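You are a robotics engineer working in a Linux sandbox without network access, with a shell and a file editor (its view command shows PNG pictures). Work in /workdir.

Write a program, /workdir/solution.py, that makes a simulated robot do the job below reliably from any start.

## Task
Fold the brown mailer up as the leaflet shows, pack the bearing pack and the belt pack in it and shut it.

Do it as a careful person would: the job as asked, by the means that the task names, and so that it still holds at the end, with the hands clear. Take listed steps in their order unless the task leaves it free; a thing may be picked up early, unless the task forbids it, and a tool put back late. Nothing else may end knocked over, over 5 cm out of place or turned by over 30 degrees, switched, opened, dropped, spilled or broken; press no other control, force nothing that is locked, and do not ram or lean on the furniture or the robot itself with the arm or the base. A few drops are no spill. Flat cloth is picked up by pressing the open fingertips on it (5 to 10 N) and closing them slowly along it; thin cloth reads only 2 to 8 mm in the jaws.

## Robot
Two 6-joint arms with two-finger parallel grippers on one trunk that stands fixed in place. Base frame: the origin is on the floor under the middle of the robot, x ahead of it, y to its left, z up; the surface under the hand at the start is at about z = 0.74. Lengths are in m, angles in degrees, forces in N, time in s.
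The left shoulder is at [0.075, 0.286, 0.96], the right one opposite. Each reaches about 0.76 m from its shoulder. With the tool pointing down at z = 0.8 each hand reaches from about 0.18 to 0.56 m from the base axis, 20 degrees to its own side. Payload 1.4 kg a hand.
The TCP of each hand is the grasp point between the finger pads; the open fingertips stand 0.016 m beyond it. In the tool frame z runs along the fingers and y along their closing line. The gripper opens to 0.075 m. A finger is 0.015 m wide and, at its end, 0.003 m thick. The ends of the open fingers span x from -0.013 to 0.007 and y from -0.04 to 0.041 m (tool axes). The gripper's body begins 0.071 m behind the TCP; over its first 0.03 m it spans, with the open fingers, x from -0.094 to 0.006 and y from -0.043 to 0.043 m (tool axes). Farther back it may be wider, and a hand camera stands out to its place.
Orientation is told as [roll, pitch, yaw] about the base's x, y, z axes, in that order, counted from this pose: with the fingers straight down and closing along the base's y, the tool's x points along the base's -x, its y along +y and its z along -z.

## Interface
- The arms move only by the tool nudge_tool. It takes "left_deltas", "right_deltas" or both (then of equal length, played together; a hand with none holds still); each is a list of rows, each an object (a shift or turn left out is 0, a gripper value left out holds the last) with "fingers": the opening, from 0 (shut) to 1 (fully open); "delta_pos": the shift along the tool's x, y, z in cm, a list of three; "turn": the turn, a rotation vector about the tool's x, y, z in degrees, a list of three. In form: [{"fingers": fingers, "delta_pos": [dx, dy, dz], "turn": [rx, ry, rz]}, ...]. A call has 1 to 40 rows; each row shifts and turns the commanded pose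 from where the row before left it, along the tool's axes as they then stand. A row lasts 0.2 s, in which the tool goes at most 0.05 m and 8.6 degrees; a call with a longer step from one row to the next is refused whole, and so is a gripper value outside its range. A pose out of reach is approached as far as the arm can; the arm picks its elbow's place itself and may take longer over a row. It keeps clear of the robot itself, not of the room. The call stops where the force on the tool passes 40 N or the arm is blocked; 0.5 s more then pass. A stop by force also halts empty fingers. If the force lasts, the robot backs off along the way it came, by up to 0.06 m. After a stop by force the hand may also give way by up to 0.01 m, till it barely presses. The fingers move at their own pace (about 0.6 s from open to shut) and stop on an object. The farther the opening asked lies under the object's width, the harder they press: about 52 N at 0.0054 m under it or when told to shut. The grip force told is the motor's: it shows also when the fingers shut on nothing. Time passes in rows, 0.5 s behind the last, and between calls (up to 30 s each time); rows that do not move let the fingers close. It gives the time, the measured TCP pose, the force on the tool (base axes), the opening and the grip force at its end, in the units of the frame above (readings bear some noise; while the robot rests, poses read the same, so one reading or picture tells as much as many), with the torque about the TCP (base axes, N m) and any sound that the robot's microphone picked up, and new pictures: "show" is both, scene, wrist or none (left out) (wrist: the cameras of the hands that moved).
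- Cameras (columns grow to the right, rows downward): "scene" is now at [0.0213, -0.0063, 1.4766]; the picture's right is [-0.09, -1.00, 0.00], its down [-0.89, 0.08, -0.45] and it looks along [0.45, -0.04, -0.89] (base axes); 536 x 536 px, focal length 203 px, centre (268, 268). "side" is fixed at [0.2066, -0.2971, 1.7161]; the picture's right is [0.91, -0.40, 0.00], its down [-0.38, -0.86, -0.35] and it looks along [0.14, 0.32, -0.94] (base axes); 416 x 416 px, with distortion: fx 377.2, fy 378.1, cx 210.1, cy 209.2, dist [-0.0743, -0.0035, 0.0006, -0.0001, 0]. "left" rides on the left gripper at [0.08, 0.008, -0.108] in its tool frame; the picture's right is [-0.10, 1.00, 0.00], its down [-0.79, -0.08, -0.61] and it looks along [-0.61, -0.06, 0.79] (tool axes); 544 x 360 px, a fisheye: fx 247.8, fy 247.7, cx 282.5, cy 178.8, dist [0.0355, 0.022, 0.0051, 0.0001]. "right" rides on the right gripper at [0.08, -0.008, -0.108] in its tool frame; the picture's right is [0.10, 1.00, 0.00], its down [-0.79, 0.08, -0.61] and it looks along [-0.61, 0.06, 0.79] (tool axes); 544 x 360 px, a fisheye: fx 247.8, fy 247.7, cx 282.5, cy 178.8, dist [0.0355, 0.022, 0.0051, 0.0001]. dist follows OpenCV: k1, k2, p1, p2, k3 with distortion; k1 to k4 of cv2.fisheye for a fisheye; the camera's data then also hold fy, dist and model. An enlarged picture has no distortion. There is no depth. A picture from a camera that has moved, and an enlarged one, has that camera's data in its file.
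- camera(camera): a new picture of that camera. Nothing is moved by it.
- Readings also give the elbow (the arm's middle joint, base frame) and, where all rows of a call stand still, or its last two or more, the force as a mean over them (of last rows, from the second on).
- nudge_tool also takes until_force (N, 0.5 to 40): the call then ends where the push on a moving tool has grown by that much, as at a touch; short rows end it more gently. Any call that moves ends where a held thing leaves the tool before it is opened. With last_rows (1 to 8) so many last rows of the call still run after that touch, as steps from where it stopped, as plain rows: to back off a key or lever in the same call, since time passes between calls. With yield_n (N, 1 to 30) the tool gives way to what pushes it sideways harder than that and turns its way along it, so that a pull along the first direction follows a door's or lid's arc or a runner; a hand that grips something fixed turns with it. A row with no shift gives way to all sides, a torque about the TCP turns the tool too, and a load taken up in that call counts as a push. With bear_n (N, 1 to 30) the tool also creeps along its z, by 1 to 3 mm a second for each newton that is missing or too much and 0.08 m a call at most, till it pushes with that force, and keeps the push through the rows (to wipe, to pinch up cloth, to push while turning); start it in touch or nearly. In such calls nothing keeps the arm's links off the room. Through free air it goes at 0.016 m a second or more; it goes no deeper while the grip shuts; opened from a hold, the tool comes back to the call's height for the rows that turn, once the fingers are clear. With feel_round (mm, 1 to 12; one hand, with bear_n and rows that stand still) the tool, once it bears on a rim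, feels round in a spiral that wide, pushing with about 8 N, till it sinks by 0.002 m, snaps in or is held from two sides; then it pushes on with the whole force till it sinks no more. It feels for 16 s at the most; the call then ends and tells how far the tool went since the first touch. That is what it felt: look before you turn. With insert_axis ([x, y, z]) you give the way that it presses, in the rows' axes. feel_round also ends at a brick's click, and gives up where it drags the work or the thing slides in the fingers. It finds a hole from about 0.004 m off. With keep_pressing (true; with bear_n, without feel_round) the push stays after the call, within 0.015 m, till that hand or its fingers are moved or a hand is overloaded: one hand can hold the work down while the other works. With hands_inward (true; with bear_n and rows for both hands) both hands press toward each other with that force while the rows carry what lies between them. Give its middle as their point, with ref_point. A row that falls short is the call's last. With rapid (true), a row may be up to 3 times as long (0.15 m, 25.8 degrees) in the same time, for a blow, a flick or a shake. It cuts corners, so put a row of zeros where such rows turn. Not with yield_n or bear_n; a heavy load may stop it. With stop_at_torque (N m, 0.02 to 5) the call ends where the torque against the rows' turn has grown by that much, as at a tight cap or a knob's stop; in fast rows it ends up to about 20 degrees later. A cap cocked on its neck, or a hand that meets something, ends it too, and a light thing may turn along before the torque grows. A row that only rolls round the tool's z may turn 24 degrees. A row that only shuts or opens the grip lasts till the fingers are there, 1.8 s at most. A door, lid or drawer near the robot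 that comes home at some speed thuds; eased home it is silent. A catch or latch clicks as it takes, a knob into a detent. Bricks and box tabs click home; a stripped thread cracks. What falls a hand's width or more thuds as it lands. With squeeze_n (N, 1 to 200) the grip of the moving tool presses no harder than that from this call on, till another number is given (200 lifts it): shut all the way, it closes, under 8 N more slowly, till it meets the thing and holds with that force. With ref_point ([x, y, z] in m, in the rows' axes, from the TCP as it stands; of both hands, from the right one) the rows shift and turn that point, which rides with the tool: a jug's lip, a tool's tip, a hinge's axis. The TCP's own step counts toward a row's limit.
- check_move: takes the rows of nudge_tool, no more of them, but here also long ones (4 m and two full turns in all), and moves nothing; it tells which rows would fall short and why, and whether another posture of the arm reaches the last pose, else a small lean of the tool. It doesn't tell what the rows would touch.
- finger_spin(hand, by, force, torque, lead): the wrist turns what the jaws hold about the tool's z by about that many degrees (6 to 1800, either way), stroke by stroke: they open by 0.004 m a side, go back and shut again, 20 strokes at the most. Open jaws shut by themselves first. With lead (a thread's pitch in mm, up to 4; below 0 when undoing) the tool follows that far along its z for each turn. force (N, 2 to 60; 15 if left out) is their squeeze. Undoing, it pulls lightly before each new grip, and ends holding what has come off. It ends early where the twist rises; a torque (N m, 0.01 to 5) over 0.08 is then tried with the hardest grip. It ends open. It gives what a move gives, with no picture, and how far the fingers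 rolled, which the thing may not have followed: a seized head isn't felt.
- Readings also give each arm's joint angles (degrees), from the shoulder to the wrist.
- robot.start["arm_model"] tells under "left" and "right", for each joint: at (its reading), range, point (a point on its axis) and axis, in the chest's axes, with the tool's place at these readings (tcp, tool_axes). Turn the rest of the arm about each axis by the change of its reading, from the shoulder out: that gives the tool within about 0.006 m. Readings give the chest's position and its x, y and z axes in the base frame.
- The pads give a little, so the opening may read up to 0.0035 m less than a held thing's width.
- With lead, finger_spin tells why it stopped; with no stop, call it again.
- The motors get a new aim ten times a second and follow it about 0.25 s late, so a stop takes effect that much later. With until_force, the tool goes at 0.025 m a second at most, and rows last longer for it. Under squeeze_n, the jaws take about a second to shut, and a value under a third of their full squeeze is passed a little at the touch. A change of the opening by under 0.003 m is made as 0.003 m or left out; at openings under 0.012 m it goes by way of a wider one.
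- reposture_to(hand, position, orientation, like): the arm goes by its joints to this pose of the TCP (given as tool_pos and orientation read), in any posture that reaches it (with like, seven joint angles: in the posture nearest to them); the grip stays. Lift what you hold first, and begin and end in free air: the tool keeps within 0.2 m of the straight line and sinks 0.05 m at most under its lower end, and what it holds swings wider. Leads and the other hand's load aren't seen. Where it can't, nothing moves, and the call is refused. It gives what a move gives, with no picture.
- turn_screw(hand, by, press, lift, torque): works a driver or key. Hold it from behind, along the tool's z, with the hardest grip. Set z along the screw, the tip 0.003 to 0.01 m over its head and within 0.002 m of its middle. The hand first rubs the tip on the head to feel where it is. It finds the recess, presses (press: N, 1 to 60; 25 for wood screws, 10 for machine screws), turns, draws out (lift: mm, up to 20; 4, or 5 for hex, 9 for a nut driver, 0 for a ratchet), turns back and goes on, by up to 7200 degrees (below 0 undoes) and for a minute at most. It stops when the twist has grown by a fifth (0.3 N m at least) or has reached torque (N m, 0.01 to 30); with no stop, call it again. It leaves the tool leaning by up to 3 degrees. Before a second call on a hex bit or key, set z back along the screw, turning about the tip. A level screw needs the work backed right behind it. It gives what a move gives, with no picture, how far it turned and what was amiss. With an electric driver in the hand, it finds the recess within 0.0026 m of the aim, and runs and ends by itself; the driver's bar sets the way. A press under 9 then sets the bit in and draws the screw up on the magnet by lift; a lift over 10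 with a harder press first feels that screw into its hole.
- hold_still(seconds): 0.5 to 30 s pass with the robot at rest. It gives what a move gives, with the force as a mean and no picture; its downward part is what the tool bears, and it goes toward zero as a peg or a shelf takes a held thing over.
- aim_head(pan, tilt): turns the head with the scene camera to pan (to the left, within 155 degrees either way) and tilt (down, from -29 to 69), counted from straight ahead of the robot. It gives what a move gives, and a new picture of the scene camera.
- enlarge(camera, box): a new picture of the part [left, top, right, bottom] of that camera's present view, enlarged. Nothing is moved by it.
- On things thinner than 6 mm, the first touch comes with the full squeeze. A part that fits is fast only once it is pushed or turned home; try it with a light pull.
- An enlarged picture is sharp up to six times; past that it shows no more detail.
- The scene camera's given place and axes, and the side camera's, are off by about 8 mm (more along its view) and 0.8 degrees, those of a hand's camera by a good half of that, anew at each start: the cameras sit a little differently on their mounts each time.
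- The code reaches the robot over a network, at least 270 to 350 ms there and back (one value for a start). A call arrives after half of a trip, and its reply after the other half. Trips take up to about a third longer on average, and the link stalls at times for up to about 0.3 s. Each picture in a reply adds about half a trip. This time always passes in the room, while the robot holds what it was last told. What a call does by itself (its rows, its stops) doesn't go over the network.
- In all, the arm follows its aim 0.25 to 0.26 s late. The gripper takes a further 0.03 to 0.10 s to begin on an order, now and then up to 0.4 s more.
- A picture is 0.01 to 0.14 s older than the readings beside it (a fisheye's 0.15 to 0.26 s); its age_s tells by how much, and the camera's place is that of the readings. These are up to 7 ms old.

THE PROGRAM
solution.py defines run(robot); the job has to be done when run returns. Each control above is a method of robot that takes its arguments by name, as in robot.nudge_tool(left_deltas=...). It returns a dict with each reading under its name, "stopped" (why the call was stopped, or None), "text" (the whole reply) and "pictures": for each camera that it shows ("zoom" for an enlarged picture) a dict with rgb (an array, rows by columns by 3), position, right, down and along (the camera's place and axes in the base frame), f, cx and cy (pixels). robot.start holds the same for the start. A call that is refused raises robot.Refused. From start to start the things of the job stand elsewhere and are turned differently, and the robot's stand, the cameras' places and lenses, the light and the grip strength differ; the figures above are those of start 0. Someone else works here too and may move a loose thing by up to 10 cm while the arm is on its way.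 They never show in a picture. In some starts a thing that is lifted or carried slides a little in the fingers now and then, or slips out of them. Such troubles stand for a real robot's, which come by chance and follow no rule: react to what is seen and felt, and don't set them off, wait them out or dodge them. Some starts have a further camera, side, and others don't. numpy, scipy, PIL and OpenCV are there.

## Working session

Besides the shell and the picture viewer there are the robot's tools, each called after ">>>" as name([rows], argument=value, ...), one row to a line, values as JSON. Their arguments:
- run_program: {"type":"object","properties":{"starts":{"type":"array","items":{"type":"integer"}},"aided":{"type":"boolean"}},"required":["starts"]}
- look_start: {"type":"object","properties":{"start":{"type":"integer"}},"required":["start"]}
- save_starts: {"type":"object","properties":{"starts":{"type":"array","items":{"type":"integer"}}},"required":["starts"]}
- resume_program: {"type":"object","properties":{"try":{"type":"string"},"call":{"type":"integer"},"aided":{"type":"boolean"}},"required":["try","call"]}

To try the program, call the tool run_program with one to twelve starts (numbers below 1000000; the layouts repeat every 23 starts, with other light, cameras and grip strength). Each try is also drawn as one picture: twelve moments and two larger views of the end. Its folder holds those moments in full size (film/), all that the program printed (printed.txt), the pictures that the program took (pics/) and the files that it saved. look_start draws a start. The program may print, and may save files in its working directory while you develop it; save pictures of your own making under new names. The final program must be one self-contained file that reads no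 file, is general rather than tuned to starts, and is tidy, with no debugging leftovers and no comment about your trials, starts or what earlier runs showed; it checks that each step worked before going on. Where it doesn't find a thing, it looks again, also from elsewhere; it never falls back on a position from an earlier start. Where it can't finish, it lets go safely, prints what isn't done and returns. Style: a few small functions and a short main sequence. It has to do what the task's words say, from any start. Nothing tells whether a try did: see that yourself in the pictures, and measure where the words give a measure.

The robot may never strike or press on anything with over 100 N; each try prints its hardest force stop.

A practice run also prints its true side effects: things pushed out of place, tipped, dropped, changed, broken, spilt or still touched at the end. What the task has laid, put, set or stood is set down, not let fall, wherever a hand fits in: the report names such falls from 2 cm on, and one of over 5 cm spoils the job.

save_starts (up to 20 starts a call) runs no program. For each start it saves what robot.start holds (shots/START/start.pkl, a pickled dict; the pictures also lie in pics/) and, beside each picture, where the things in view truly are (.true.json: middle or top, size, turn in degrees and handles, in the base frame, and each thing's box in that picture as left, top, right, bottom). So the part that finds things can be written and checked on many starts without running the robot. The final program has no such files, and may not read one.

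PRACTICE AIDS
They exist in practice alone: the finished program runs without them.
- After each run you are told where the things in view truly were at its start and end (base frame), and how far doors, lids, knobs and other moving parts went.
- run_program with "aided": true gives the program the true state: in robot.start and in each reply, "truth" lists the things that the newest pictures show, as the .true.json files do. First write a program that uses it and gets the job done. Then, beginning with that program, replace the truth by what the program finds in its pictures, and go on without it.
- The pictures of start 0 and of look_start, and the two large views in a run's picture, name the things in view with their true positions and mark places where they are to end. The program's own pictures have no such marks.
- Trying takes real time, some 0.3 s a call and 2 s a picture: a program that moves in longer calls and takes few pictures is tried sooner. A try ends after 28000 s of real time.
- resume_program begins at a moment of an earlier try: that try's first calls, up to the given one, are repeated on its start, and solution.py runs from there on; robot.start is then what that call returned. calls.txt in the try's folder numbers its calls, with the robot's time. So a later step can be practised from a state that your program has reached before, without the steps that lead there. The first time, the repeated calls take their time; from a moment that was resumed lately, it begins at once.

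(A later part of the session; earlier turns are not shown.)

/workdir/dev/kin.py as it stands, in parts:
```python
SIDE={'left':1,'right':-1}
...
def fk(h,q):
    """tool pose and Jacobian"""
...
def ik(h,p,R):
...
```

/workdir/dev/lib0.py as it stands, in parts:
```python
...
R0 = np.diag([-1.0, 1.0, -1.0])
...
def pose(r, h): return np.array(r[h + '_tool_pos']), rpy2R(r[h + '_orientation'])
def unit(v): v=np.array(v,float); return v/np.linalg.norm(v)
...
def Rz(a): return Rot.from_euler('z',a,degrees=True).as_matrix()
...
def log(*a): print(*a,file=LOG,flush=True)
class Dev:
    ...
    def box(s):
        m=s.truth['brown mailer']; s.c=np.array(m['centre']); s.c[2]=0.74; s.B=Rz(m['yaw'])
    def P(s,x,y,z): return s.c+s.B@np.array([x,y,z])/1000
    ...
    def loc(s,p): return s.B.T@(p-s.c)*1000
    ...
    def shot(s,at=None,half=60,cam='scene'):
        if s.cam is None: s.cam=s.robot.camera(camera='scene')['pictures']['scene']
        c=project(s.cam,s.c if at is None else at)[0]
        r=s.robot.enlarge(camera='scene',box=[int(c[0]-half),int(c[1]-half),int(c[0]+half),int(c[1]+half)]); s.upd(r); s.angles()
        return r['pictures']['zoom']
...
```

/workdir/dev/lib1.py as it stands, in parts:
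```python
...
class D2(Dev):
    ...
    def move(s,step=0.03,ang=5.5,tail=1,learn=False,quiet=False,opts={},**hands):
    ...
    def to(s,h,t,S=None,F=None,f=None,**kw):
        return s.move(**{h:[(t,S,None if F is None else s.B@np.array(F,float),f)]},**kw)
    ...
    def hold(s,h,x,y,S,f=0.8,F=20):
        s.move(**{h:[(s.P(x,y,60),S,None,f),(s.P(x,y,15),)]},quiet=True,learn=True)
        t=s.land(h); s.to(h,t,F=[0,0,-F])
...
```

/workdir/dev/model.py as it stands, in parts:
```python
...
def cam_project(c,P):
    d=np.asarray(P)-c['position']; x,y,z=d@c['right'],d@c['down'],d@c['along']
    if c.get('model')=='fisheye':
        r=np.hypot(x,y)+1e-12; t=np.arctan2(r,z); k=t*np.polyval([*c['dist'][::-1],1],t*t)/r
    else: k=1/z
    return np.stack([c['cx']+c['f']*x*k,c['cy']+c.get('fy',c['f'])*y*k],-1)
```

View /tmp/a.png

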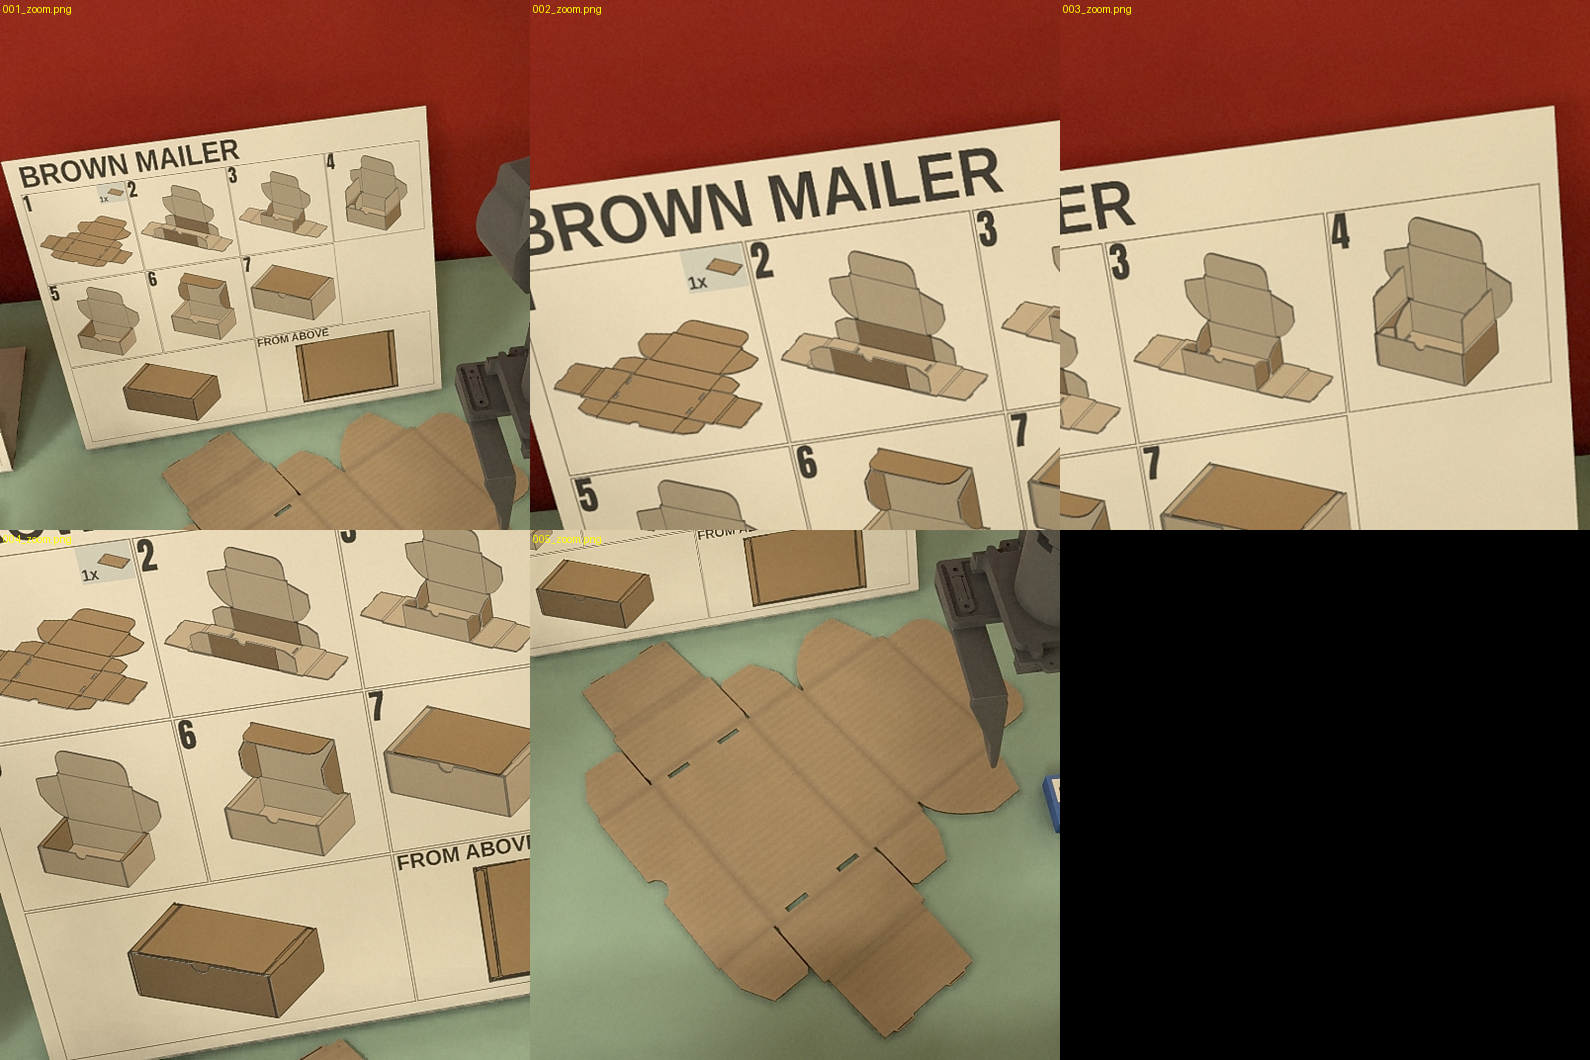

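```bash
cd /workdir; sed -n '/^def run/,$p' runs/007_start21/solution.py; cd /tmp; ls -la /tmp/pnp.pkl; python3 /tmp/k.py 2>&1 | tail -60
```

```text
def run(robot):
    d=Dev(robot); d.box(); rng=np.random.default_rng(int(abs(d.c[0])*1e4)); D=[]
    def rec(h,tag,pic=None):
        r=d.r; D.append(dict(h=h,tag=tag,cmd=d.cmd[h],meas=pose(r,h),F=r.get(h+'_mean force',r[h+'_force']),T=r[h+'_ft_torque'],q=r[h+'_joint angles'],pic=pic,open=r[h+'_opening']))
    def ok(h,t,S):
        q=ik(h,t-0.016*S[:,2],S); return np.all(q>LIM[:,0]+0.15) and np.all(q<LIM[:,1]-0.15) and q[2]>0.7
    for h in SIDE:
        d.go(h,np.array([0.25,0.33*SIDE[h],0.95]),R0)
    Z=[d.shot(d.P(0,70,0),95)]
    for x in (-110,110):
        for y in (-20,170): Z.append(d.shot(d.P(x,y,0),55))
    for h in SIDE:
        sd=SIDE[h]
        for i in range(9):
            while True:
                t=d.P(-sd*rng.uniform(0,130),rng.uniform(-100,80),rng.uniform(30,140))
                S=rot([rng.normal(),rng.normal(),0],rng.uniform(0,30))@Rz(-sd*rng.uniform(-30,90))@R0
                if ok(h,t,S): break
            d.go(h,t,S,tail=3); rec(h,'big',d.look(h))
            for k in range(2):
                t2=t+rng.normal(size=3)*0.012; S2=rot(rng.normal(size=3),4)@S
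                if t2[2]>0.765 and ok(h,t2,S2): d.go(h,t2,S2,tail=3); rec(h,'small',d.look(h) if k==1 and i%2 else None)
        d.go(h,np.array([0.25,0.33*SIDE[h],0.95]),R0)
    pickle.dump((D,Z,d.truth),open('data.pkl','wb'))
-rw-r--r-- 1 agent agent 30036773 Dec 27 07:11 /tmp/pnp.pkl
numpy/_core/fromnumeric.py:3860: RuntimeWarning: Mean of empty slice.
  return _methods._mean(a, axis=axis, dtype=dtype,
numpy/_core/_methods.py:144: RuntimeWarning: invalid value encountered in scalar divide
  ret = ret.dtype.type(ret / rcount)
scene [-5.5  8.5 -7.2] [-1.06 -0.87 -1.09] 490 0.03379138521830499
21 l big cam [0. 0. 0.] [0. 0. 0.] tip [0. 0. 0.] 0 nan
21 l big cam [0. 0. 0.] [0. 0. 0.] tip [0. 0. 0.] 0 nan
21 l small cam [0. 0. 0.] [0. 0. 0.] tip [0. 0. 0.] 0 nan
21 l big cam [0. 0. 0.] [0. 0. 0.] tip [0. 0. 0.] 0 nan
21 l big cam [0. 0. 0.] [0. 0. 0.] tip [0. 0. 0.] 0 nan
21 l small cam [0. 0. 0.] [0. 0. 0.] tip [0. 0. 0.] 0 nan
21 l big cam [0. 0. 0.] [0. 0. 0.] tip [0. 0. 0.] 0 nan
21 l big cam [0. 0. 0.] [0. 0. 0.] tip [ 0. -0.  0.] 0 nan
21 l small cam [0. 0. 0.] [0. 0. 0.] tip [0. 0. 0.] 0 nan
21 l big cam [0. 0. 0.] [0. 0. 0.] tip [0. 0. 0.] 0 nan
21 l big cam [0. 0. 0.] [0. 0. 0.] tip [0. 0. 0.] 0 nan
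21 l small cam [0. 0. 0.] [0. 0. 0.] tip [0. 0. 0.] 0 nan
21 l big cam [0. 0. 0.] [0. 0. 0.] tip [0. 0. 0.] 0 nan
21 r big cam [ 3.2  0.8 -2.5] [1.5 0.8 1.9] tip [-1.1  4.4 -0.6] 305 0.47
21 r big cam [ 1.4 -5.3  2. ] [0.8 0.1 2.9] tip [-0.3  1.3  2.3] 341 0.02
21 r small cam [ 1.6 -6.2  2.1] [ 0.8 -0.3  2.6] tip [ 0.4 -0.1  3.1] 355 0.01
21 r big cam [ 1.4 -5.4  3.6] [0.6 1.1 2.6] tip [-0.3  0.7  1.4] 239 0.01
21 r big cam [ 5.2 -1.8 -4.5] [ 2.6 -0.3  1.7] tip [ 3.9  4.6 -1.4] 263 0.46
21 r big cam [ 1.   2.7 -1.1] [ 1.5 -0.3  2.3] tip [-2.6  5.4  1.8] 324 0.03
21 r big cam [ 1.  -4.4  2.3] [0.8 0.2 3. ] tip [-1.4  2.4  2.4] 264 0.04
21 r small cam [ 1.5 -5.2  2. ] [0.7 0.2 2.4] tip [-0.   0.5  2. ] 314 0.02
21 r big cam [ 5.6 -5.5 -0.6] [1.8 0.  2.2] tip [3.7 0.8 1. ] 260 0.06
21 r big cam [ 5.4 -2.8 -2.2] [ 2.4 -0.5  2. ] tip [3.9 3.7 1.1] 299 0.08
21 r small cam [ 4.9 -2.6 -2.7] [ 2.3 -0.7  1.9] tip [4.  3.4 0.7] 314 0.43
21 r big cam [ 4.  -8.6  0.5] [ 2.1 -0.   2.4] tip [ 2.8 -1.3  1.6] 261 0.45
scene [  9.1  -7.2 -18.9] [ 0.48 -0.89 -0.09] 511 0.026800013071050958
18 l big cam [ 4.2 -0.2 -2.3] [3.  0.9 2.7] tip [ 6.8  8.1 -8. ] 363 0.02
18 l big cam [ 8.1 -2.6 -4.7] [2.8 0.5 2.1] tip [ 6.6  6.3 -4.9] 386 0.48
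18 l small cam [ 9.8 -1.3 -5.2] [2.6 0.5 2.4] tip [ 8.1  7.7 -5.1] 413 0.47
18 l big cam [-2.3 -1.   1.3] [3.5 1.2 2.4] tip [-0.5  6.2 -4.9] 316 0.02
18 l big cam [ 2.4 -0.3 -4.3] [ 3.3 -0.1  2. ] tip [ 5.3  8.  -8.4] 243 0.03
18 l small cam [ 2.9 -0.8 -4.7] [ 3.2 -0.5  2.1] tip [ 6.3  7.8 -8. ] 297 0.13
18 l big cam [ 4.6 -0.6 -2.4] [3.5 0.2 2.4] tip [ 6.7  9.1 -6.1] 231 0.03
18 l big cam [ 3.7 -0.3 -3.1] [ 3.  -0.   2.7] tip [ 6.6  9.  -6.2] 220 0.02
18 l small cam [ 4.  -0.8 -2.5] [ 2.8 -0.6  2.4] tip [ 7.7  7.7 -4.7] 215 0.04
18 l big cam [-2.8  0.   1.6] [3.6 1.2 2.6] tip [-0.5  6.6 -4.5] 369 0.02
18 l big cam [ 6.8 -2.4 -2.2] [3.5 2.3 2.2] tip [ 5.6  6.5 -9.6] 336 0.02
18 l small cam [ 6.3 -2.2 -1.7] [3.6 2.  2.4] tip [ 6.4  6.7 -9.2] 316 0.02
18 l big cam [ 0.5 -1.6 -2.5] [ 2.8 -0.7  2.5] tip [ 4.2  6.8 -4.2] 311 0.06
18 r big cam [-4.8 -5.  -2.3] [ 3.  -1.  -1.1] tip [-2.5  0.9 -1.3] 325 0.03
18 r big cam [-5.7 -1.6 -5.8] [ 2.7  0.2 -0.1] tip [-5.8  2.5 -3.4] 450 0.47
18 r small cam [-5.9 -1.9 -5.6] [ 2.6  0.3 -0. ] tip [-6.4  2.1 -3.7] 454 0.25
18 r big cam [-6.1 -6.1 -9.7] [ 3.1 -0.7 -1.2] tip [-3.2  1.3 -6.2] 234 0.25
18 r big cam [-6.4 -3.5 -8.8] [ 2.7 -0.9 -0.9] tip [-3.3  1.7 -4.8] 295 0.02
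18 r small cam [-6.  -4.2 -8.4] [ 2.6 -0.6 -1.2] tip [-3.   0.4 -4.6] 287 0.48
18 r big cam [-6.1 -1.8 -4.2] [ 3.1 -1.2 -0.6] tip [-3.4  3.8 -1.5] 386 0.01
18 r big cam [-6.3 -6.7 -8.5] [ 2.7 -1.1 -1.2] tip [-2.1 -1.4 -4.1] 363 0.44
18 r small cam [-6.  -4.  -8.7] [ 2.7 -1.2 -0.9] tip [-1.9  1.5 -4.2] 363 0.46
18 r big cam [-5.5 -5.9 -9.5] [ 2.8 -0.7 -1.7] tip [-2.1  0.3 -6.7] 333 0.05
18 r big cam [-4.7 -3.9 -7.4] [ 2.7 -0.9 -0.2] tip [-2.7  0.5 -2.1] 319 0.01
18 r small cam [-4.2 -4.3 -6.4] [ 2.6 -1.  -0.1] tip [-2.4 -0.1 -0.8] 309 0.01
18 r big cam [-5.6 -3.2 -9.3] [ 3.  -0.2 -1. ] tip [-4.1  2.4 -5.7] 362 0.03
```

```bash
cd /tmp; cat > /tmp/fit.py <<'E'
import os; os.chdir('/tmp')
for f in ('lib0','kin','model'): exec(open(f'/workdir/dev/{f}.py').read())
from scipy.optimize import least_squares
res=pickle.load(open('/tmp/pnp.pkl','rb'))
def camR(c): return np.c_[c['right'],c['down'],c['along']]
def grav(h,q):
    p,R,J=fk(h,q)
    # rough: point mass at the gripper's motor
    c=-0.12*R[:,2]-0.03*R[:,0]
    Jc=J[:3]+np.cross(J[3:].T,c).T
    return Jc.T@np.array([0,0,-9.8])
for key,L in res.items():
    L=[l for l in L if l[2]>100]
    if not L: continue
    h=key[1]
    for mode in ('rigid','offs','offs+grav','offs+grav+play','offs+base'):
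        def f(x,out=False):
            r=[];T=[]
            for d,_,n,_,cc in L:
                p,R=d['meas']; q=ik(h,p,R); c=d['pic']
                m=R.T@(c['position']-p); M=R.T@camR(c)
                dq=x[:6].copy() if mode!='rigid' else np.zeros(6)
                if 'grav' in mode: dq+=x[12:18]*grav(h,q)
                if 'play' in mode: dq+=x[18:24]*np.sign(ik(h,*d['cmd'])-q)
                p2,R2,_=fk(h,q+dq)
                if mode in('rigid','offs+base'):
                    Q=Rot.from_rotvec(x[27:30]).as_matrix(); b=np.array([.06,.3*SIDE[h],.96]); p2=b+Q@(p2-b)+x[24:27]; R2=Q@R2
                pc=p2+R2@(m+x[6:9]); Rc=R2@Rot.from_rotvec(x[9:12]).as_matrix()@M
                # error at the tip
                E=camR(cc)@Rc.T; tip=p2+0.016*R2[:,2]
                r.append(np.r_[(cc['position']+E@(tip-pc)-tip)*1000,Rot.from_matrix(E).as_rotvec(degrees=True)*3])
            if out: return np.array(r)
            return np.r_[np.ravel(r),x[:6]/0.04,x[6:9]/0.004,x[9:12]/0.01,x[12:18]/0.02,x[18:24]/0.01,x[24:27]/0.01,x[27:30]/0.03]
        x=least_squares(f,np.zeros(30)).x; r=f(x,True)
        print(key,mode,'rms',np.sqrt((r**2).mean(0)).round(1),'dq',np.degrees(x[:6]).round(1),'mount',(x[6:9]*1e3).round(1),np.degrees(x[9:12]).round(1),'g',np.degrees(x[12:18]).round(1) if 'grav' in mode else '','pl',np.degrees(x[18:24]).round(2) if 'play' in mode else '')
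E
python3 /tmp/fit.py
```

```text
(21, 'right') rigid rms [0.9 1.4 1.1 0.7 1.2 1.1] dq [0. 0. 0. 0. 0. 0.] mount [-5.8 -3.4 -6.1] [-0.3 -0.1 -2.3] g  pl 
(21, 'right') offs rms [1.3 0.7 0.6 0.5 0.8 0.6] dq [-0.4 -0.2  1.4 -1.4 -1.8 -2.5] mount [-4.   2.  -4.7] [ 0.2 -0.1 -0.2] g  pl 
(21, 'right') offs+grav rms [1.  0.8 0.5 0.3 0.6 0.6] dq [-0.3 -0.7  1.3 -1.  -1.6 -2.4] mount [-3.8  1.5 -2.1] [-0.   0.  -0.2] g [-0.   0.1 -0.   1.2  0.6  0.2] pl 
(21, 'right') offs+grav+play rms [0.7 0.5 0.4 0.4 0.6 0.3] dq [-0.4 -0.6  1.6 -1.2 -1.5 -2.5] mount [-3.6  2.  -2.8] [-0.   0.1 -0.2] g [-0.   0.  -0.1  1.4 -0.3  0.2] pl [-0.07 -0.01  0.03  0.09 -0.19 -0.1 ]
(21, 'right') offs+base rms [0.9 0.8 0.5 0.5 0.7 0.5] dq [-0.3  0.9  0.4 -0.6 -2.1 -2.6] mount [-4.5  2.  -6.4] [ 0.3  0.1 -0.2] g  pl 
(18, 'left') rigid rms [1.9 1.4 1.6 0.4 1.4 0.9] dq [0. 0. 0. 0. 0. 0.] mount [-3.9 -4.4  1.9] [-0.1  0.8 -2.3] g  pl 
(18, 'left') offs rms [1.2 1.9 1.6 0.5 0.7 0.5] dq [-0.6  1.4 -1.3  2.2  2.   1.7] mount [-4.6 -0.3  2.3] [ 0.2  0.6 -0.1] g  pl 
(18, 'left') offs+grav rms [1.1 1.7 1.4 0.4 0.4 0.5] dq [-0.6  1.5 -0.7  2.8  1.9  1.7] mount [-4.2 -0.2  3.4] [ 0.2  0.4 -0.1] g [-0.   0.  -0.4  1.9 -0.1  0.2] pl 
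(18, 'left') offs+grav+play rms [0.9 1.5 1.  0.4 0.3 0.3] dq [-0.6  1.9 -1.6  2.7  1.9  1.7] mount [-4.5 -0.4  3.4] [ 0.1  0.4 -0.1] g [ 0.  -0.1 -0.   1.5 -0.3  0.3] pl [-0.1  -0.18 -0.03 -0.11 -0.01 -0.07]
(18, 'left') offs+base rms [0.8 0.9 0.7 0.5 0.4 0.6] dq [ 0.3  0.8 -0.3  2.5  1.   2.7] mount [-3.7 -0.3 -0.3] [ 0.4  0.4 -0.2] g  pl 
(18, 'right') rigid rms [1.2 1.8 2.4 1.1 1.9 1.2] dq [0. 0. 0. 0. 0. 0.] mount [ 0.9 -2.4 -0.7] [-0.7 -0.3  0.2] g  pl 
(18, 'right') offs rms [1.4 1.2 1.4 0.7 0.7 0.6] dq [-0.8 -1.1  3.1 -3.7 -2.3  0.1] mount [ 1.7  1.3 -1.9] [ 0.1 -0.1 -0. ] g  pl 
(18, 'right') offs+grav rms [1.1 1.2 1.  0.6 0.6 0.6] dq [-0.9 -3.3  3.4 -3.1 -2.5  0. ] mount [1.4 1.1 1.5] [ 0.3  0.2 -0. ] g [ 0.   0.4 -0.2  0.9  1.6 -0.1] pl 
(18, 'right') offs+grav+play rms [1.1 0.8 0.9 0.7 0.6 0.5] dq [-0.9 -3.3  3.4 -2.8 -2.6  0. ] mount [1.6 0.9 2.4] [ 0.4  0.  -0. ] g [ 0.   0.4 -0.3  1.   0.2 -0.1] pl [-0.09  0.    0.01  0.07 -0.25 -0.05]
(18, 'right') offs+base rms [0.5 1.  0.5 0.5 0.6 0.4] dq [-0.5  0.8  0.8 -2.5 -2.7  0.2] mount [ 0.4 -0.3 -1.9] [0.  0.2 0. ] g  pl 
```

```bash
cd /workdir
cat > dev/e4.py <<'E'
def run(robot):
    d=D2(robot); d.box(); V=d.V; P=d.P
    d.move(left=[(np.array([0.25,0.33,0.93]),R0)],quiet=True)
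    r=robot.check_move(right_deltas=[{}]); log(r.keys(), r['text'])
    r=robot.check_move(right_deltas=[{'delta_pos':[-60,0,0]}]); log(r['text'])
    r=robot.check_move(right_deltas=[{'delta_pos':[0,40,0]}]); log(r['text'])
    R=Rz(30)@R0
    d.hold('right',0,0,R,f=1.0,F=5); d.shot()
    t=d.des['right'][0]
    for F in (5,12):
        d.to('right',t,Rz(45)@R,F=[0,0,-F]); d.shot()
        d.to('right',t+[-0.05,0,0],Rz(45)@R,F=[0,0,-F],step=0.015); d.shot()
        d.to('right',t,R,F=[0,0,-F],step=0.015); d.shot()
    r=robot.check_move(right_deltas=[{}]); log(r['text'])
    d.to('right',t+[0,0,0.05]); log(d.r['text']); log({k:v for k,v in d.r.items() if k not in('truth','text')})
E
cat dev/lib0.py dev/kin.py dev/lib1.py dev/e4.py > solution.py
```

```text
(no output)
```

>>> run_program(starts=[6], aided=true)

```text
start 6: the program ran to its end; ended at 32 s after 22 calls; force stops 0; side effects: none; picture: runs/015_start6/film.png
truly, at the start (base frame, m): brown mailer middle [0.454, -0.144, 0.741], turned -96.0 degrees; bearing pack middle [0.413, 0.298, 0.748], turned -4.0 degrees; brown mailer inside top [0.458, -0.144, 0.743], turned -96.0 degrees; belt pack middle [0.5, -0.41, 0.748], turned 45.0 degrees; silicone sock middle [0.373, 0.448, 0.75], turned -90.0 degrees; brown mailer right front ear middle [0.362, -0.242, 0.741], turned to -0.0 degrees (shut 90.0, open 0.0); brown mailer right wall top middle [0.437, -0.293, 0.741], turned to 0.0 degrees (shut 90.0, open 0.0); brown mailer right outer wall middle [0.441, -0.26, 0.741], turned to -0.0 degrees (shut 90.0, open 0.0); brown mailer front wall middle [0.373, -0.135, 0.741], turned to 0.0 degrees (shut 90.0, open 0.0); brown mailer right inner wall middle [0.434, -0.324,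 0.741], turned to 0.0 degrees (shut 90.0, open 0.0); brown mailer right back ear middle [0.522, -0.26, 0.741], turned to 0.0 degrees (shut 90.0, open 0.0); brown mailer left front ear middle [0.386, -0.027, 0.741], turned to -0.0 degrees (shut 90.0, open 0.0); brown mailer back wall middle [0.535, -0.153, 0.741], turned to -0.0 degrees (shut 90.0, open 0.0); scrap tray middle [0.613, 0.318, 0.751], turned -90.0 degrees; brown mailer left outer wall middle [0.467, -0.027, 0.741], turned to -0.0 degrees (shut 90.0, open 0.0); brown mailer right lid wing middle [0.604, -0.259, 0.741], turned to 0.0 degrees (shut 90.0, open 0.0)
truly, at the end (base frame, m): brown mailer middle [0.442, -0.136, 0.742], turned -98.0 degrees; bearing pack middle [0.413, 0.298, 0.748], turned -4.0 degrees; brown mailer inside top [0.446, -0.137, 0.743], turned -98.0 degrees; belt pack middle [0.5, -0.41, 0.748], turned 45.0 degrees; brown mailer back wall middle [0.523, -0.147, 0.741], turned to 0.0 degrees (shut 90.0, open 0.0); brown mailer front wall middle [0.362, -0.126, 0.742], turned to 0.1 degrees (shut 90.0, open 0.0); brown mailer right outer wall middle [0.426, -0.253, 0.742], turned to 0.2 degrees (shut 90.0, open 0.0); brown mailer right back ear middle [0.507, -0.254, 0.742], turned to 0.0 degrees (shut 90.0, open 0.0); brown mailer left outer wall middle [0.458, -0.02, 0.742], turned to 0.1 degrees (shut 90.0, open 0.0); brown mailer left back ear middle [0.536, -0.04, 0.742], turned to 0.2 degrees (shut 90.0, open 0.0); brown mailer right front ear middle [0.348, -0.233, 0.742], turned to 0.0 degrees (shut 90.0, open 0.0); brown mailer right wall top middle [0.422, -0.285, 0.742], turned to -0.0 degrees (shut 90.0, open 0.0); brown mailer lid middle [0.602, -0.158, 0.742],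 turned to 0.0 degrees (shut 90.0, open 0.0); brown mailer left front ear middle [0.377, -0.019, 0.742], turned to 0.0 degrees (shut 90.0, open 0.0); brown mailer left wall top middle [0.462, 0.012, 0.742], turned to 0.0 degrees (shut 90.0, open 0.0); brown mailer right lid wing middle [0.589, -0.255, 0.742], turned to 0.0 degrees (shut 90.0, open 0.0)
truly, parts that move: brown mailer right front ear turns from 90 (shut) to 0 (open) degrees: -0 at the start, -0 to -0 on the way, 0 at the end; brown mailer right wall top turns from 90 (shut) to 0 (open) degrees: 0 at the start, 0 to 0 on the way, -0 at the end; brown mailer right outer wall turns from 90 (shut) to 0 (open) degrees: -0 at the start, -0 to 0.3 on the way, 0.2 at the end; brown mailer front wall turns from 90 (shut) to 0 (open) degrees: 0 at the start, 0 to 0.1 on the way, 0.1 at the end; brown mailer right inner wall turns from 90 (shut) to 0 (open) degrees: 0 at the start, 0 to 0 on the way, -0 at the end; brown mailer right back ear turns from 90 (shut) to 0 (open) degrees: 0 at the start, 0 to 0 on the way, 0 at the end; brown mailer left front ear turns from 90 (shut) to 0 (open) degrees: -0 at the start, -0 to -0 on the way, 0 at the end; brown mailer back wall turns from 90 (shut) to 0 (open) degrees: -0 at the start, -0.1 to -0 on the way, 0 at the end
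```

```bash
cd /workdir; cat $(ls -d runs/* | tail -1)/log.txt
```

```text
dict_keys(['stopped', 'text', 'every row is in reach', 'truth', 'pictures']) every row is in reach
right hand would fall short: row 1 (row 1: joint 4 at its end (1 is at the shoulder); short by 0.418 m and 0.0 degrees; no clear posture reaches the last pose from here)
right hand would fall short: row 1 (row 1: joint 4 at its end (1 is at the shoulder); short by 0.065 m and 0.0 degrees; no clear posture reaches the last pose from here; it does with the tool turned by [15.0, 0.0, 0.0] degrees about the base axes)
8 r des [  0.   0. -10.] err [-0.3  0.4 11.4] rot [0.1 0.1 0.2] F [-1.   3.2  7.7] o 0.0752  
10 r des [0.  0.  1.4] err [-0.1  0.   0.9] rot [ 0.1 -0.2  0.1] F [ 2.5 -2.1  3.5] o 0.0752  
   TRUTH [0. 0. 1.] -96.0 0 {}
13 r des [0.  0.  1.4] err [25.  -9.8  3. ] rot [-1.8 -4.5 -2.5] F [-0.2  4.9  7. ] o 0.0748  
   TRUTH [0. 0. 1.] -96.0 0 {}
16 r des [  5.2 -49.7   1.4] err [ 4.3 10.9  1.6] rot [ 2.1 -0.6  0.3] F [-2.3  8.1  5.8] o 0.0748  
   TRUTH [-10. -18.   1.] -97.0 0 {}
19 r des [0.  0.  1.4] err [ -8.2 -16.    1.4] rot [-2.9  0.9  0.6] F [ 1.  -8.8  8.6] o 0.0748  
   TRUTH [ -6. -12.   1.] -97.0 0 {}
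23 r des [0.  0.  1.4] err [ 17.2 -25.8   2.2] rot [-4.4 -4.4 -2.2] F [-1.7  1.2 16.2] o 0.0744  
   TRUTH [ -6. -11.   1.] -97.0 0 {}
25 r des [  5.2 -49.7   1.4] err [ 7.5 16.8  0.5] rot [ 3.  -0.6 -0.7] F [ 1.4  9.9 12.4] o 0.0744  
   TRUTH [ -7. -14.   2.] -97.0 0 {}
29 r des [0.  0.  1.4] err [ -6.4 -19.4  -1.7] rot [-2.9 -0.6  0.8] F [-0.7 -7.6 17.1] o 0.0744  
   TRUTH [ -8. -14.   1.] -98.0 0 {}
every row is in reach
32 r des [ 0.   0.  51.4] err [-1.8  1.7 -0.8] rot [0.4 0.  0.2] F [-0.  -0.9 -2.3] o 0.0752  
t: 31.5
left_tool_pos: [0.2468, 0.3285, 0.9451]
left_orientation: [-0.5, 0.4, 0.1]
left_force: [2.6, 1.5, 0.4]
left_ft_torque: [0.04, -0.02, -0.06]
left_opening: 0.0752
left_grasp_force: 0.1
left_joint angles: [-7.4, -7.6, 0.0, 119.7, 68.4, 89.6, -7.3]
left_elbow: [0.045, 0.2981, 1.222]
right_tool_pos: [0.4558, -0.1424, 0.8066]
right_orientation: [-0.2, -0.3, 30.2]
right_force: [-0.9, 0.1, -2.3]
right_ft_torque: [0.07, -0.05, -0.08]
right_opening: 0.0752
right_grasp_force: 0.0
right_joint angles: [22.6, 51.9, 0.0, 69.4, 58.4, 90.2, -7.7]
right_elbow: [0.2702, -0.213, 1.123]
right joints allow a turn about the tool's z of: [130.0, -110.0]
chest position: [-0.0001, 0.0002, 0.96]
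chest axes: [[1.0, 0.0, 0.0], [0.0, 1.0, 0.0], [0.0, 0.0, 1.0]]
head pan, tilt: [-5.8, 65.6]
{'stopped': None, 't': 31.5, 'left_tool_pos': [0.2468, 0.3285, 0.9451], 'left_orientation': [-0.5, 0.4, 0.1], 'left_force': [2.6, 1.5, 0.4], 'left_ft_torque': [0.04, -0.02, -0.06], 'left_opening': 0.0752, 'left_grasp_force': 0.1, 'left_joint angles': [-7.4, -7.6, 0.0, 119.7, 68.4, 89.6, -7.3], 'left_elbow': [0.045, 0.2981, 1.222], 'right_tool_pos': [0.4558, -0.1424, 0.8066], 'right_orientation': [-0.2, -0.3, 30.2], 'right_force': [-0.9, 0.1, -2.3], 'right_ft_torque': [0.07, -0.05, -0.08], 'right_opening': 0.0752, 'right_grasp_force': 0.0, 'right_joint angles': [22.6, 51.9, 0.0, 69.4, 58.4, 90.2, -7.7], 'right_elbow': [0.2702, -0.213, 1.123], "right joints allow a turn about the tool's z of": [130.0, -110.0], 'chest position': [-0.0001, 0.0002, 0.96], 'chest axes': [[1.0, 0.0, 0.0], [0.0, 1.0, 0.0], [0.0, 0.0, 1.0]], 'head pan, tilt': [-5.8, 65.6], 'pictures': {}}
```

```bash
cd /workdir; cat > dev/e4.py <<'E'
def run(robot):
    d=D2(robot); d.box(); V=d.V; P=d.P
    d.move(left=[(np.array([0.25,0.33,0.93]),R0)],quiet=True)
    R=Rz(30)@R0
    def drag(x,y,pts,N,f=0,yaw=0):
        d.hold('right',x,y,R,f=f,F=N); t=d.des['right'][0]; z=d.loc(t)[2]; w=[]; a=t
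        for i,p in enumerate(pts):
            b=P(*p,z); w.append((b,Rz(yaw*(i+1)/len(pts))@R,0.6*N*unit(b-a)+[0,0,-N])); a=b
        w=[(t,R,w[0][2])]+w
        d.move(right=w,step=0.015); d.move(right=[(b,None)],quiet=True); d.move(right=[(b+[0,0,0.04],)],quiet=True); d.shot(); d.box()
    drag(0,20,[(-40,-40)],4)
    drag(0,20,[(-60,20)],9)
    def arc(a,px): return [(px+(180-px)*np.cos(u),(180-px)*np.sin(u)) for u in np.radians(np.linspace(0,a,7)[1:])]
    drag(180,0,arc(30,-80),4,yaw=30)
    drag(180,0,arc(-30,-80),8,yaw=-30)
    drag(180,0,arc(30,0),6,f=1,yaw=30)
E
cat dev/lib0.py dev/kin.py dev/lib1.py dev/e4.py > solution.py
```

```text
(no output)
```

>>> run_program(starts=[6], aided=true)

```text
start 6: the program ran to its end; ended at 68 s after 36 calls; force stops 0; side effects: none; picture: runs/016_start6/film.png
truly, at the start (base frame, m): brown mailer middle [0.454, -0.144, 0.741], turned -96.0 degrees; bearing pack middle [0.413, 0.298, 0.748], turned -4.0 degrees; brown mailer inside top [0.458, -0.144, 0.743], turned -96.0 degrees; belt pack middle [0.5, -0.41, 0.748], turned 45.0 degrees; silicone sock middle [0.373, 0.448, 0.75], turned -90.0 degrees; brown mailer right front ear middle [0.362, -0.242, 0.741], turned to -0.0 degrees (shut 90.0, open 0.0); brown mailer right wall top middle [0.437, -0.293, 0.741], turned to 0.0 degrees (shut 90.0, open 0.0); brown mailer right outer wall middle [0.441, -0.26, 0.741], turned to -0.0 degrees (shut 90.0, open 0.0); brown mailer front wall middle [0.373, -0.135, 0.741], turned to 0.0 degrees (shut 90.0, open 0.0); brown mailer right inner wall middle [0.434, -0.324, 0.741], turned to 0.0 degrees (shut 90.0, open 0.0); brown mailer right back ear middle [0.522, -0.26, 0.741], turned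 to 0.0 degrees (shut 90.0, open 0.0); brown mailer left front ear middle [0.386, -0.027, 0.741], turned to -0.0 degrees (shut 90.0, open 0.0); brown mailer back wall middle [0.535, -0.153, 0.741], turned to -0.0 degrees (shut 90.0, open 0.0); scrap tray middle [0.613, 0.318, 0.751], turned -90.0 degrees; brown mailer left outer wall middle [0.467, -0.027, 0.741], turned to -0.0 degrees (shut 90.0, open 0.0); brown mailer right lid wing middle [0.604, -0.259, 0.741], turned to 0.0 degrees (shut 90.0, open 0.0)
truly, at the end (base frame, m): brown mailer middle [0.42, -0.076, 0.742], turned -90.0 degrees; bearing pack middle [0.413, 0.298, 0.748], turned -4.0 degrees; brown mailer inside top [0.424, -0.076, 0.743], turned -90.0 degrees; belt pack middle [0.5, -0.41, 0.748], turned 45.0 degrees; brown mailer right inner wall middle [0.418, -0.258, 0.742], turned to 0.1 degrees (shut 90.0, open 0.0); brown mailer right wall top middle [0.419, -0.226, 0.742], turned to -0.1 degrees (shut 90.0, open 0.0); brown mailer right back ear middle [0.499, -0.185, 0.742], turned to 0.3 degrees (shut 90.0, open 0.0); brown mailer right outer wall middle [0.419, -0.194, 0.742], turned to -0.0 degrees (shut 90.0, open 0.0); brown mailer right lid wing middle [0.581, -0.176, 0.742], turned to 0.1 degrees (shut 90.0, open 0.0); brown mailer right front ear middle [0.339, -0.184, 0.742], turned to 0.0 degrees (shut 90.0, open 0.0); brown mailer back wall middle [0.502, -0.077, 0.742], turned to -0.0 degrees (shut 90.0, open 0.0); brown mailer lid middle [0.581, -0.077, 0.742], turned to 0.0 degrees (shut 90.0, open 0.0); brown mailer front wall middle [0.339, -0.076, 0.742], turned to 0.1 degrees (shut 90.0, open 0.0); brown mailer tuck flap middle [0.657, -0.078, 0.742], turned to 0.0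 degrees (shut 90.0, open 0.0); silicone sock middle [0.373, 0.448, 0.75], turned -90.0 degrees; brown mailer left back ear middle [0.501, 0.031, 0.742], turned to 0.3 degrees (shut 90.0, open 0.0)
truly, parts that move: brown mailer right front ear turns from 90 (shut) to 0 (open) degrees: -0 at the start, -0 to -0 on the way, 0 at the end; brown mailer right wall top turns from 90 (shut) to 0 (open) degrees: 0 at the start, -0.2 to 0 on the way, -0.1 at the end; brown mailer right outer wall turns from 90 (shut) to 0 (open) degrees: -0 at the start, -0.1 to -0 on the way, -0 at the end; brown mailer front wall turns from 90 (shut) to 0 (open) degrees: 0 at the start, 0 to 0.1 on the way, 0.1 at the end; brown mailer right inner wall turns from 90 (shut) to 0 (open) degrees: 0 at the start, 0 to 0.2 on the way, 0.1 at the end; brown mailer right back ear turns from 90 (shut) to 0 (open) degrees: 0 at the start, 0 to 0.3 on the way, 0.3 at the end; brown mailer left front ear turns from 90 (shut) to 0 (open) degrees: -0 at the start, -0 to -0 on the way, 0 at the end; brown mailer back wall turns from 90 (shut) to 0 (open) degrees: -0 at the start, -0 to 0.1 on the way, -0 at the end
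```

```bash
cd /workdir; cat $(ls -d runs/* | tail -1)/log.txt
```

```text
7 r des [ -0.  20. -10.] err [ 0.3 -0.7 11.1] rot [0.1 0.1 0.1] F [0.7 0.9 7.1] o 0.0  
9 r des [-0.  20.   1.1] err [ 0.6 -1.1  1.4] rot [0.  0.  0.2] F [ 2.8 -4.   2.3] o 0.0  
11 r des [-40.  -40.    1.1] err [ 0.3 -1.3  1.4] rot [-0.2  0.3  0.2] F [-2.9  9.1  4. ] o 0.0  
   TRUTH [-21. -37.   1.] -97.0 0 {}
18 r des [  0.  20. -10.] err [-0.9  0.  11.1] rot [0.3 0.3 0.3] F [ 3.3 -5.9  7.2] o 0.0  
20 r des [ 0.  20.   1.1] err [-0.4  0.3  0.2] rot [ 0.1 -0.   0.1] F [ 0.9 -1.4  6.6] o 0.0  
22 r des [-60.   20.    1.1] err [-0.3  1.2 -0.5] rot [ 0.8 -0.4  0.4] F [11.1 -5.8 12.9] o 0.0  
   TRUTH [-41.   3.   2.] -97.0 0 {}
31 r des [180.   0. -10.] err [ 0.3  2.1 10.4] rot [ 0.2  0.  -0.1] F [-1.   0.2  9.2] o 0.0  
33 r des [180.    0.    0.4] err [-1.4  1.9  1.8] rot [ 0.2  0.  -0. ] F [-0.7  2.3  2.5] o 0.0  
36 r des [145.2 130.    0.4] err [-0.3  7.5  1.9] rot [ 1.9 -0.3 -0.1] F [  4.8 -12.7   5.5] o 0.0  
   TRUTH [-9. 51.  2.] -74.0 0 {}
44 r des [180.  -0. -10.] err [-0.4  4.2 11.7] rot [ 1.  -0.2 -0.1] F [1.1 0.5 6.7] o 0.0  
46 r des [180.   -0.    1.7] err [-0.3  4.3 -0. ] rot [ 0.9 -0.1  0.1] F [0.9 9.7 6.5] o 0.0  
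50 r des [ 145.2 -130.     1.7] err [ -7.6 -22.4  -1.5] rot [-3.9  1.5  0.2] F [3.1 7.2 8.1] o 0.0  
   TRUTH [-19. -66.   2.] -98.0 0 {}
58 r des [180.   0. -10.] err [ 0.4  2.7 11. ] rot [ 0.5 -0.5  0.3] F [ 0.2 -1.5  9.8] o 0.0748  
60 r des [180.   0.   1.] err [0.1 2.6 1.4] rot [ 0.5 -0.3 -0.2] F [1.  0.  3.5] o 0.0752  
64 r des [155.9  90.    1. ] err [ 13.9 -28.4   1.5] rot [-5.6 -2.8 -3. ] F [  7.3 -14.9   9. ] o 0.0744  
   TRUTH [-1. 10.  2.] -90.0 0 {}
```

```bash
cd /workdir
cat > /tmp/l.py <<'E'
import json,glob,numpy as np
for s in range(23):
    T={}
    for f in glob.glob(f'/workdir/shots/{s}/pics/*.true.json'):
        for e in json.load(open(f))['things']: T[e['name']]=e
    o=''
    for k,n in (('brown mailer','M'),('bearing pack','or'),('belt pack','bl'),('silicone sock','so'),('scrap tray','tr')):
        e=T.get(k); o+=f" {n} {e['centre'][0]:.2f},{e['centre'][1]:.2f},{e['yaw']:.0f}" if e else ''
    for k,e in T.items():
        if 'leaflet' in k or 'jig' in k: o+=f" | {k[:6]}{k[-4:]} {e.get('centre',e.get('top'))[0]:.2f},{e.get('centre',e.get('top'))[1]:.2f}"
    print(s,o)
E
python3 /tmp/l.py
cat > /tmp/top.py <<'E'
import os; os.chdir('/tmp')
for f in ('lib0','kin','model'): exec(open(f'/workdir/dev/{f}.py').read())
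import sys
ims=[]
for s in eval(sys.argv[1]):
    c=pickle.load(open(f'/workdir/shots/{s}/start.pkl','rb'))['pictures']['scene']
    xs=np.arange(0.9,-0.1,-0.004); ys=np.arange(0.8,-0.8,-0.004); X,Y=np.meshgrid(xs,ys,indexing='ij')
    u=cam_project(c,np.stack([X,Y,0*X+0.74],-1)).astype('float32')
    im=cv2.remap(c['rgb'],u[...,0],u[...,1],cv2.INTER_LINEAR); im=(np.clip(im/255*1.3,0,1)**0.75*255).astype('uint8')
    for y in (0.3,-0.3): cv2.circle(im,(int((0.8-y)/0.004),int((0.9-0.06)/0.004)),int(0.53/0.004),(255,255,0),1)
    cv2.putText(im,str(s),(5,20),0,0.7,(255,255,255),2); ims.append(im)
W=np.vstack([np.hstack(ims[i:i+4]) for i in range(0,len(ims),4)]); cv2.imwrite('/tmp/a.png',W[...,::-1])
E
python3 /tmp/top.py "[0,1,2,3,4,5,7,8,9,10,15,16,11,13,14,22]"
```

```text
0  M 0.39,-0.08,-73 or 0.34,0.20,-30 bl 0.32,-0.30,-83
1  M 0.36,-0.07,-120 or 0.38,0.23,-160 bl 0.49,-0.34,32
2  M 0.41,-0.08,6 or 0.33,0.27,-138 bl 0.48,-0.31,55
3  M 0.40,-0.08,-125 or 0.47,0.29,-95 bl 0.37,-0.30,-171
4  M 0.43,-0.03,-148 or 0.46,0.25,90 bl 0.40,-0.31,-91 so 0.27,0.50,-90 tr 0.51,0.37,-90
5  M 0.39,-0.03,-153 or 0.26,0.20,159 bl 0.40,-0.43,91
6  M 0.45,-0.14,-96 or 0.41,0.30,-4 bl 0.50,-0.41,45 so 0.37,0.45,-90 tr 0.61,0.32,-90
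7  M 0.45,-0.16,14 or 0.36,0.17,-154 bl 0.38,-0.35,61
8  M 0.38,-0.08,-139 or 0.41,0.17,-35 bl 0.38,-0.39,88
9  M 0.42,-0.08,-117 or 0.40,0.23,30 bl 0.34,-0.34,-109
10  M 0.44,-0.06,40 or 0.40,0.26,52 bl 0.47,-0.29,-92
11  M 0.29,-0.32,-138 or 0.40,-0.12,61 bl 0.13,-0.56,106 | leafleflet 0.58,-0.57
12  M 0.36,-0.11,-104 or 0.55,0.17,16 bl 0.42,-0.42,131 so 0.32,0.45,-90 tr 0.56,0.32,-90
13  M 0.38,-0.38,-149 or 0.56,-0.07,-106 bl 0.14,-0.56,-167
14  M 0.40,-0.29,178 or 0.50,-0.09,67 bl 0.21,-0.60,73 so 0.65,0.12,-135
15  M 0.46,-0.09,-68 or 0.52,0.19,-160 bl 0.44,-0.35,-17 so 0.42,0.45,-90 tr 0.66,0.32,-90
16  M 0.47,-0.03,-171 or 0.59,0.13,158 bl 0.43,-0.39,138 so 0.37,0.45,-90 tr 0.61,0.32,-90
17  M 0.40,-0.02,-61 or 0.49,0.24,-109 bl 0.46,-0.29,-62 so 0.37,0.50,-90 tr 0.61,0.37,-90
18  M 0.37,-0.07,-76 or 0.41,0.29,-88 bl 0.43,-0.35,-7
19  M 0.44,-0.16,132 or 0.49,0.05,-10 bl 0.52,-0.40,40 so 0.37,0.45,-90
20  M 0.43,0.02,148 or 0.38,0.28,38 bl 0.39,-0.31,-22 so 0.27,0.50,-90 tr 0.51,0.37,-90
21  M 0.46,0.01,-99 or 0.48,0.31,-34 bl 0.55,-0.33,99
22  M 0.45,-0.40,84 or 0.60,-0.06,-46 bl 0.17,-0.51,102 | leafleflet 0.59,-0.67
```

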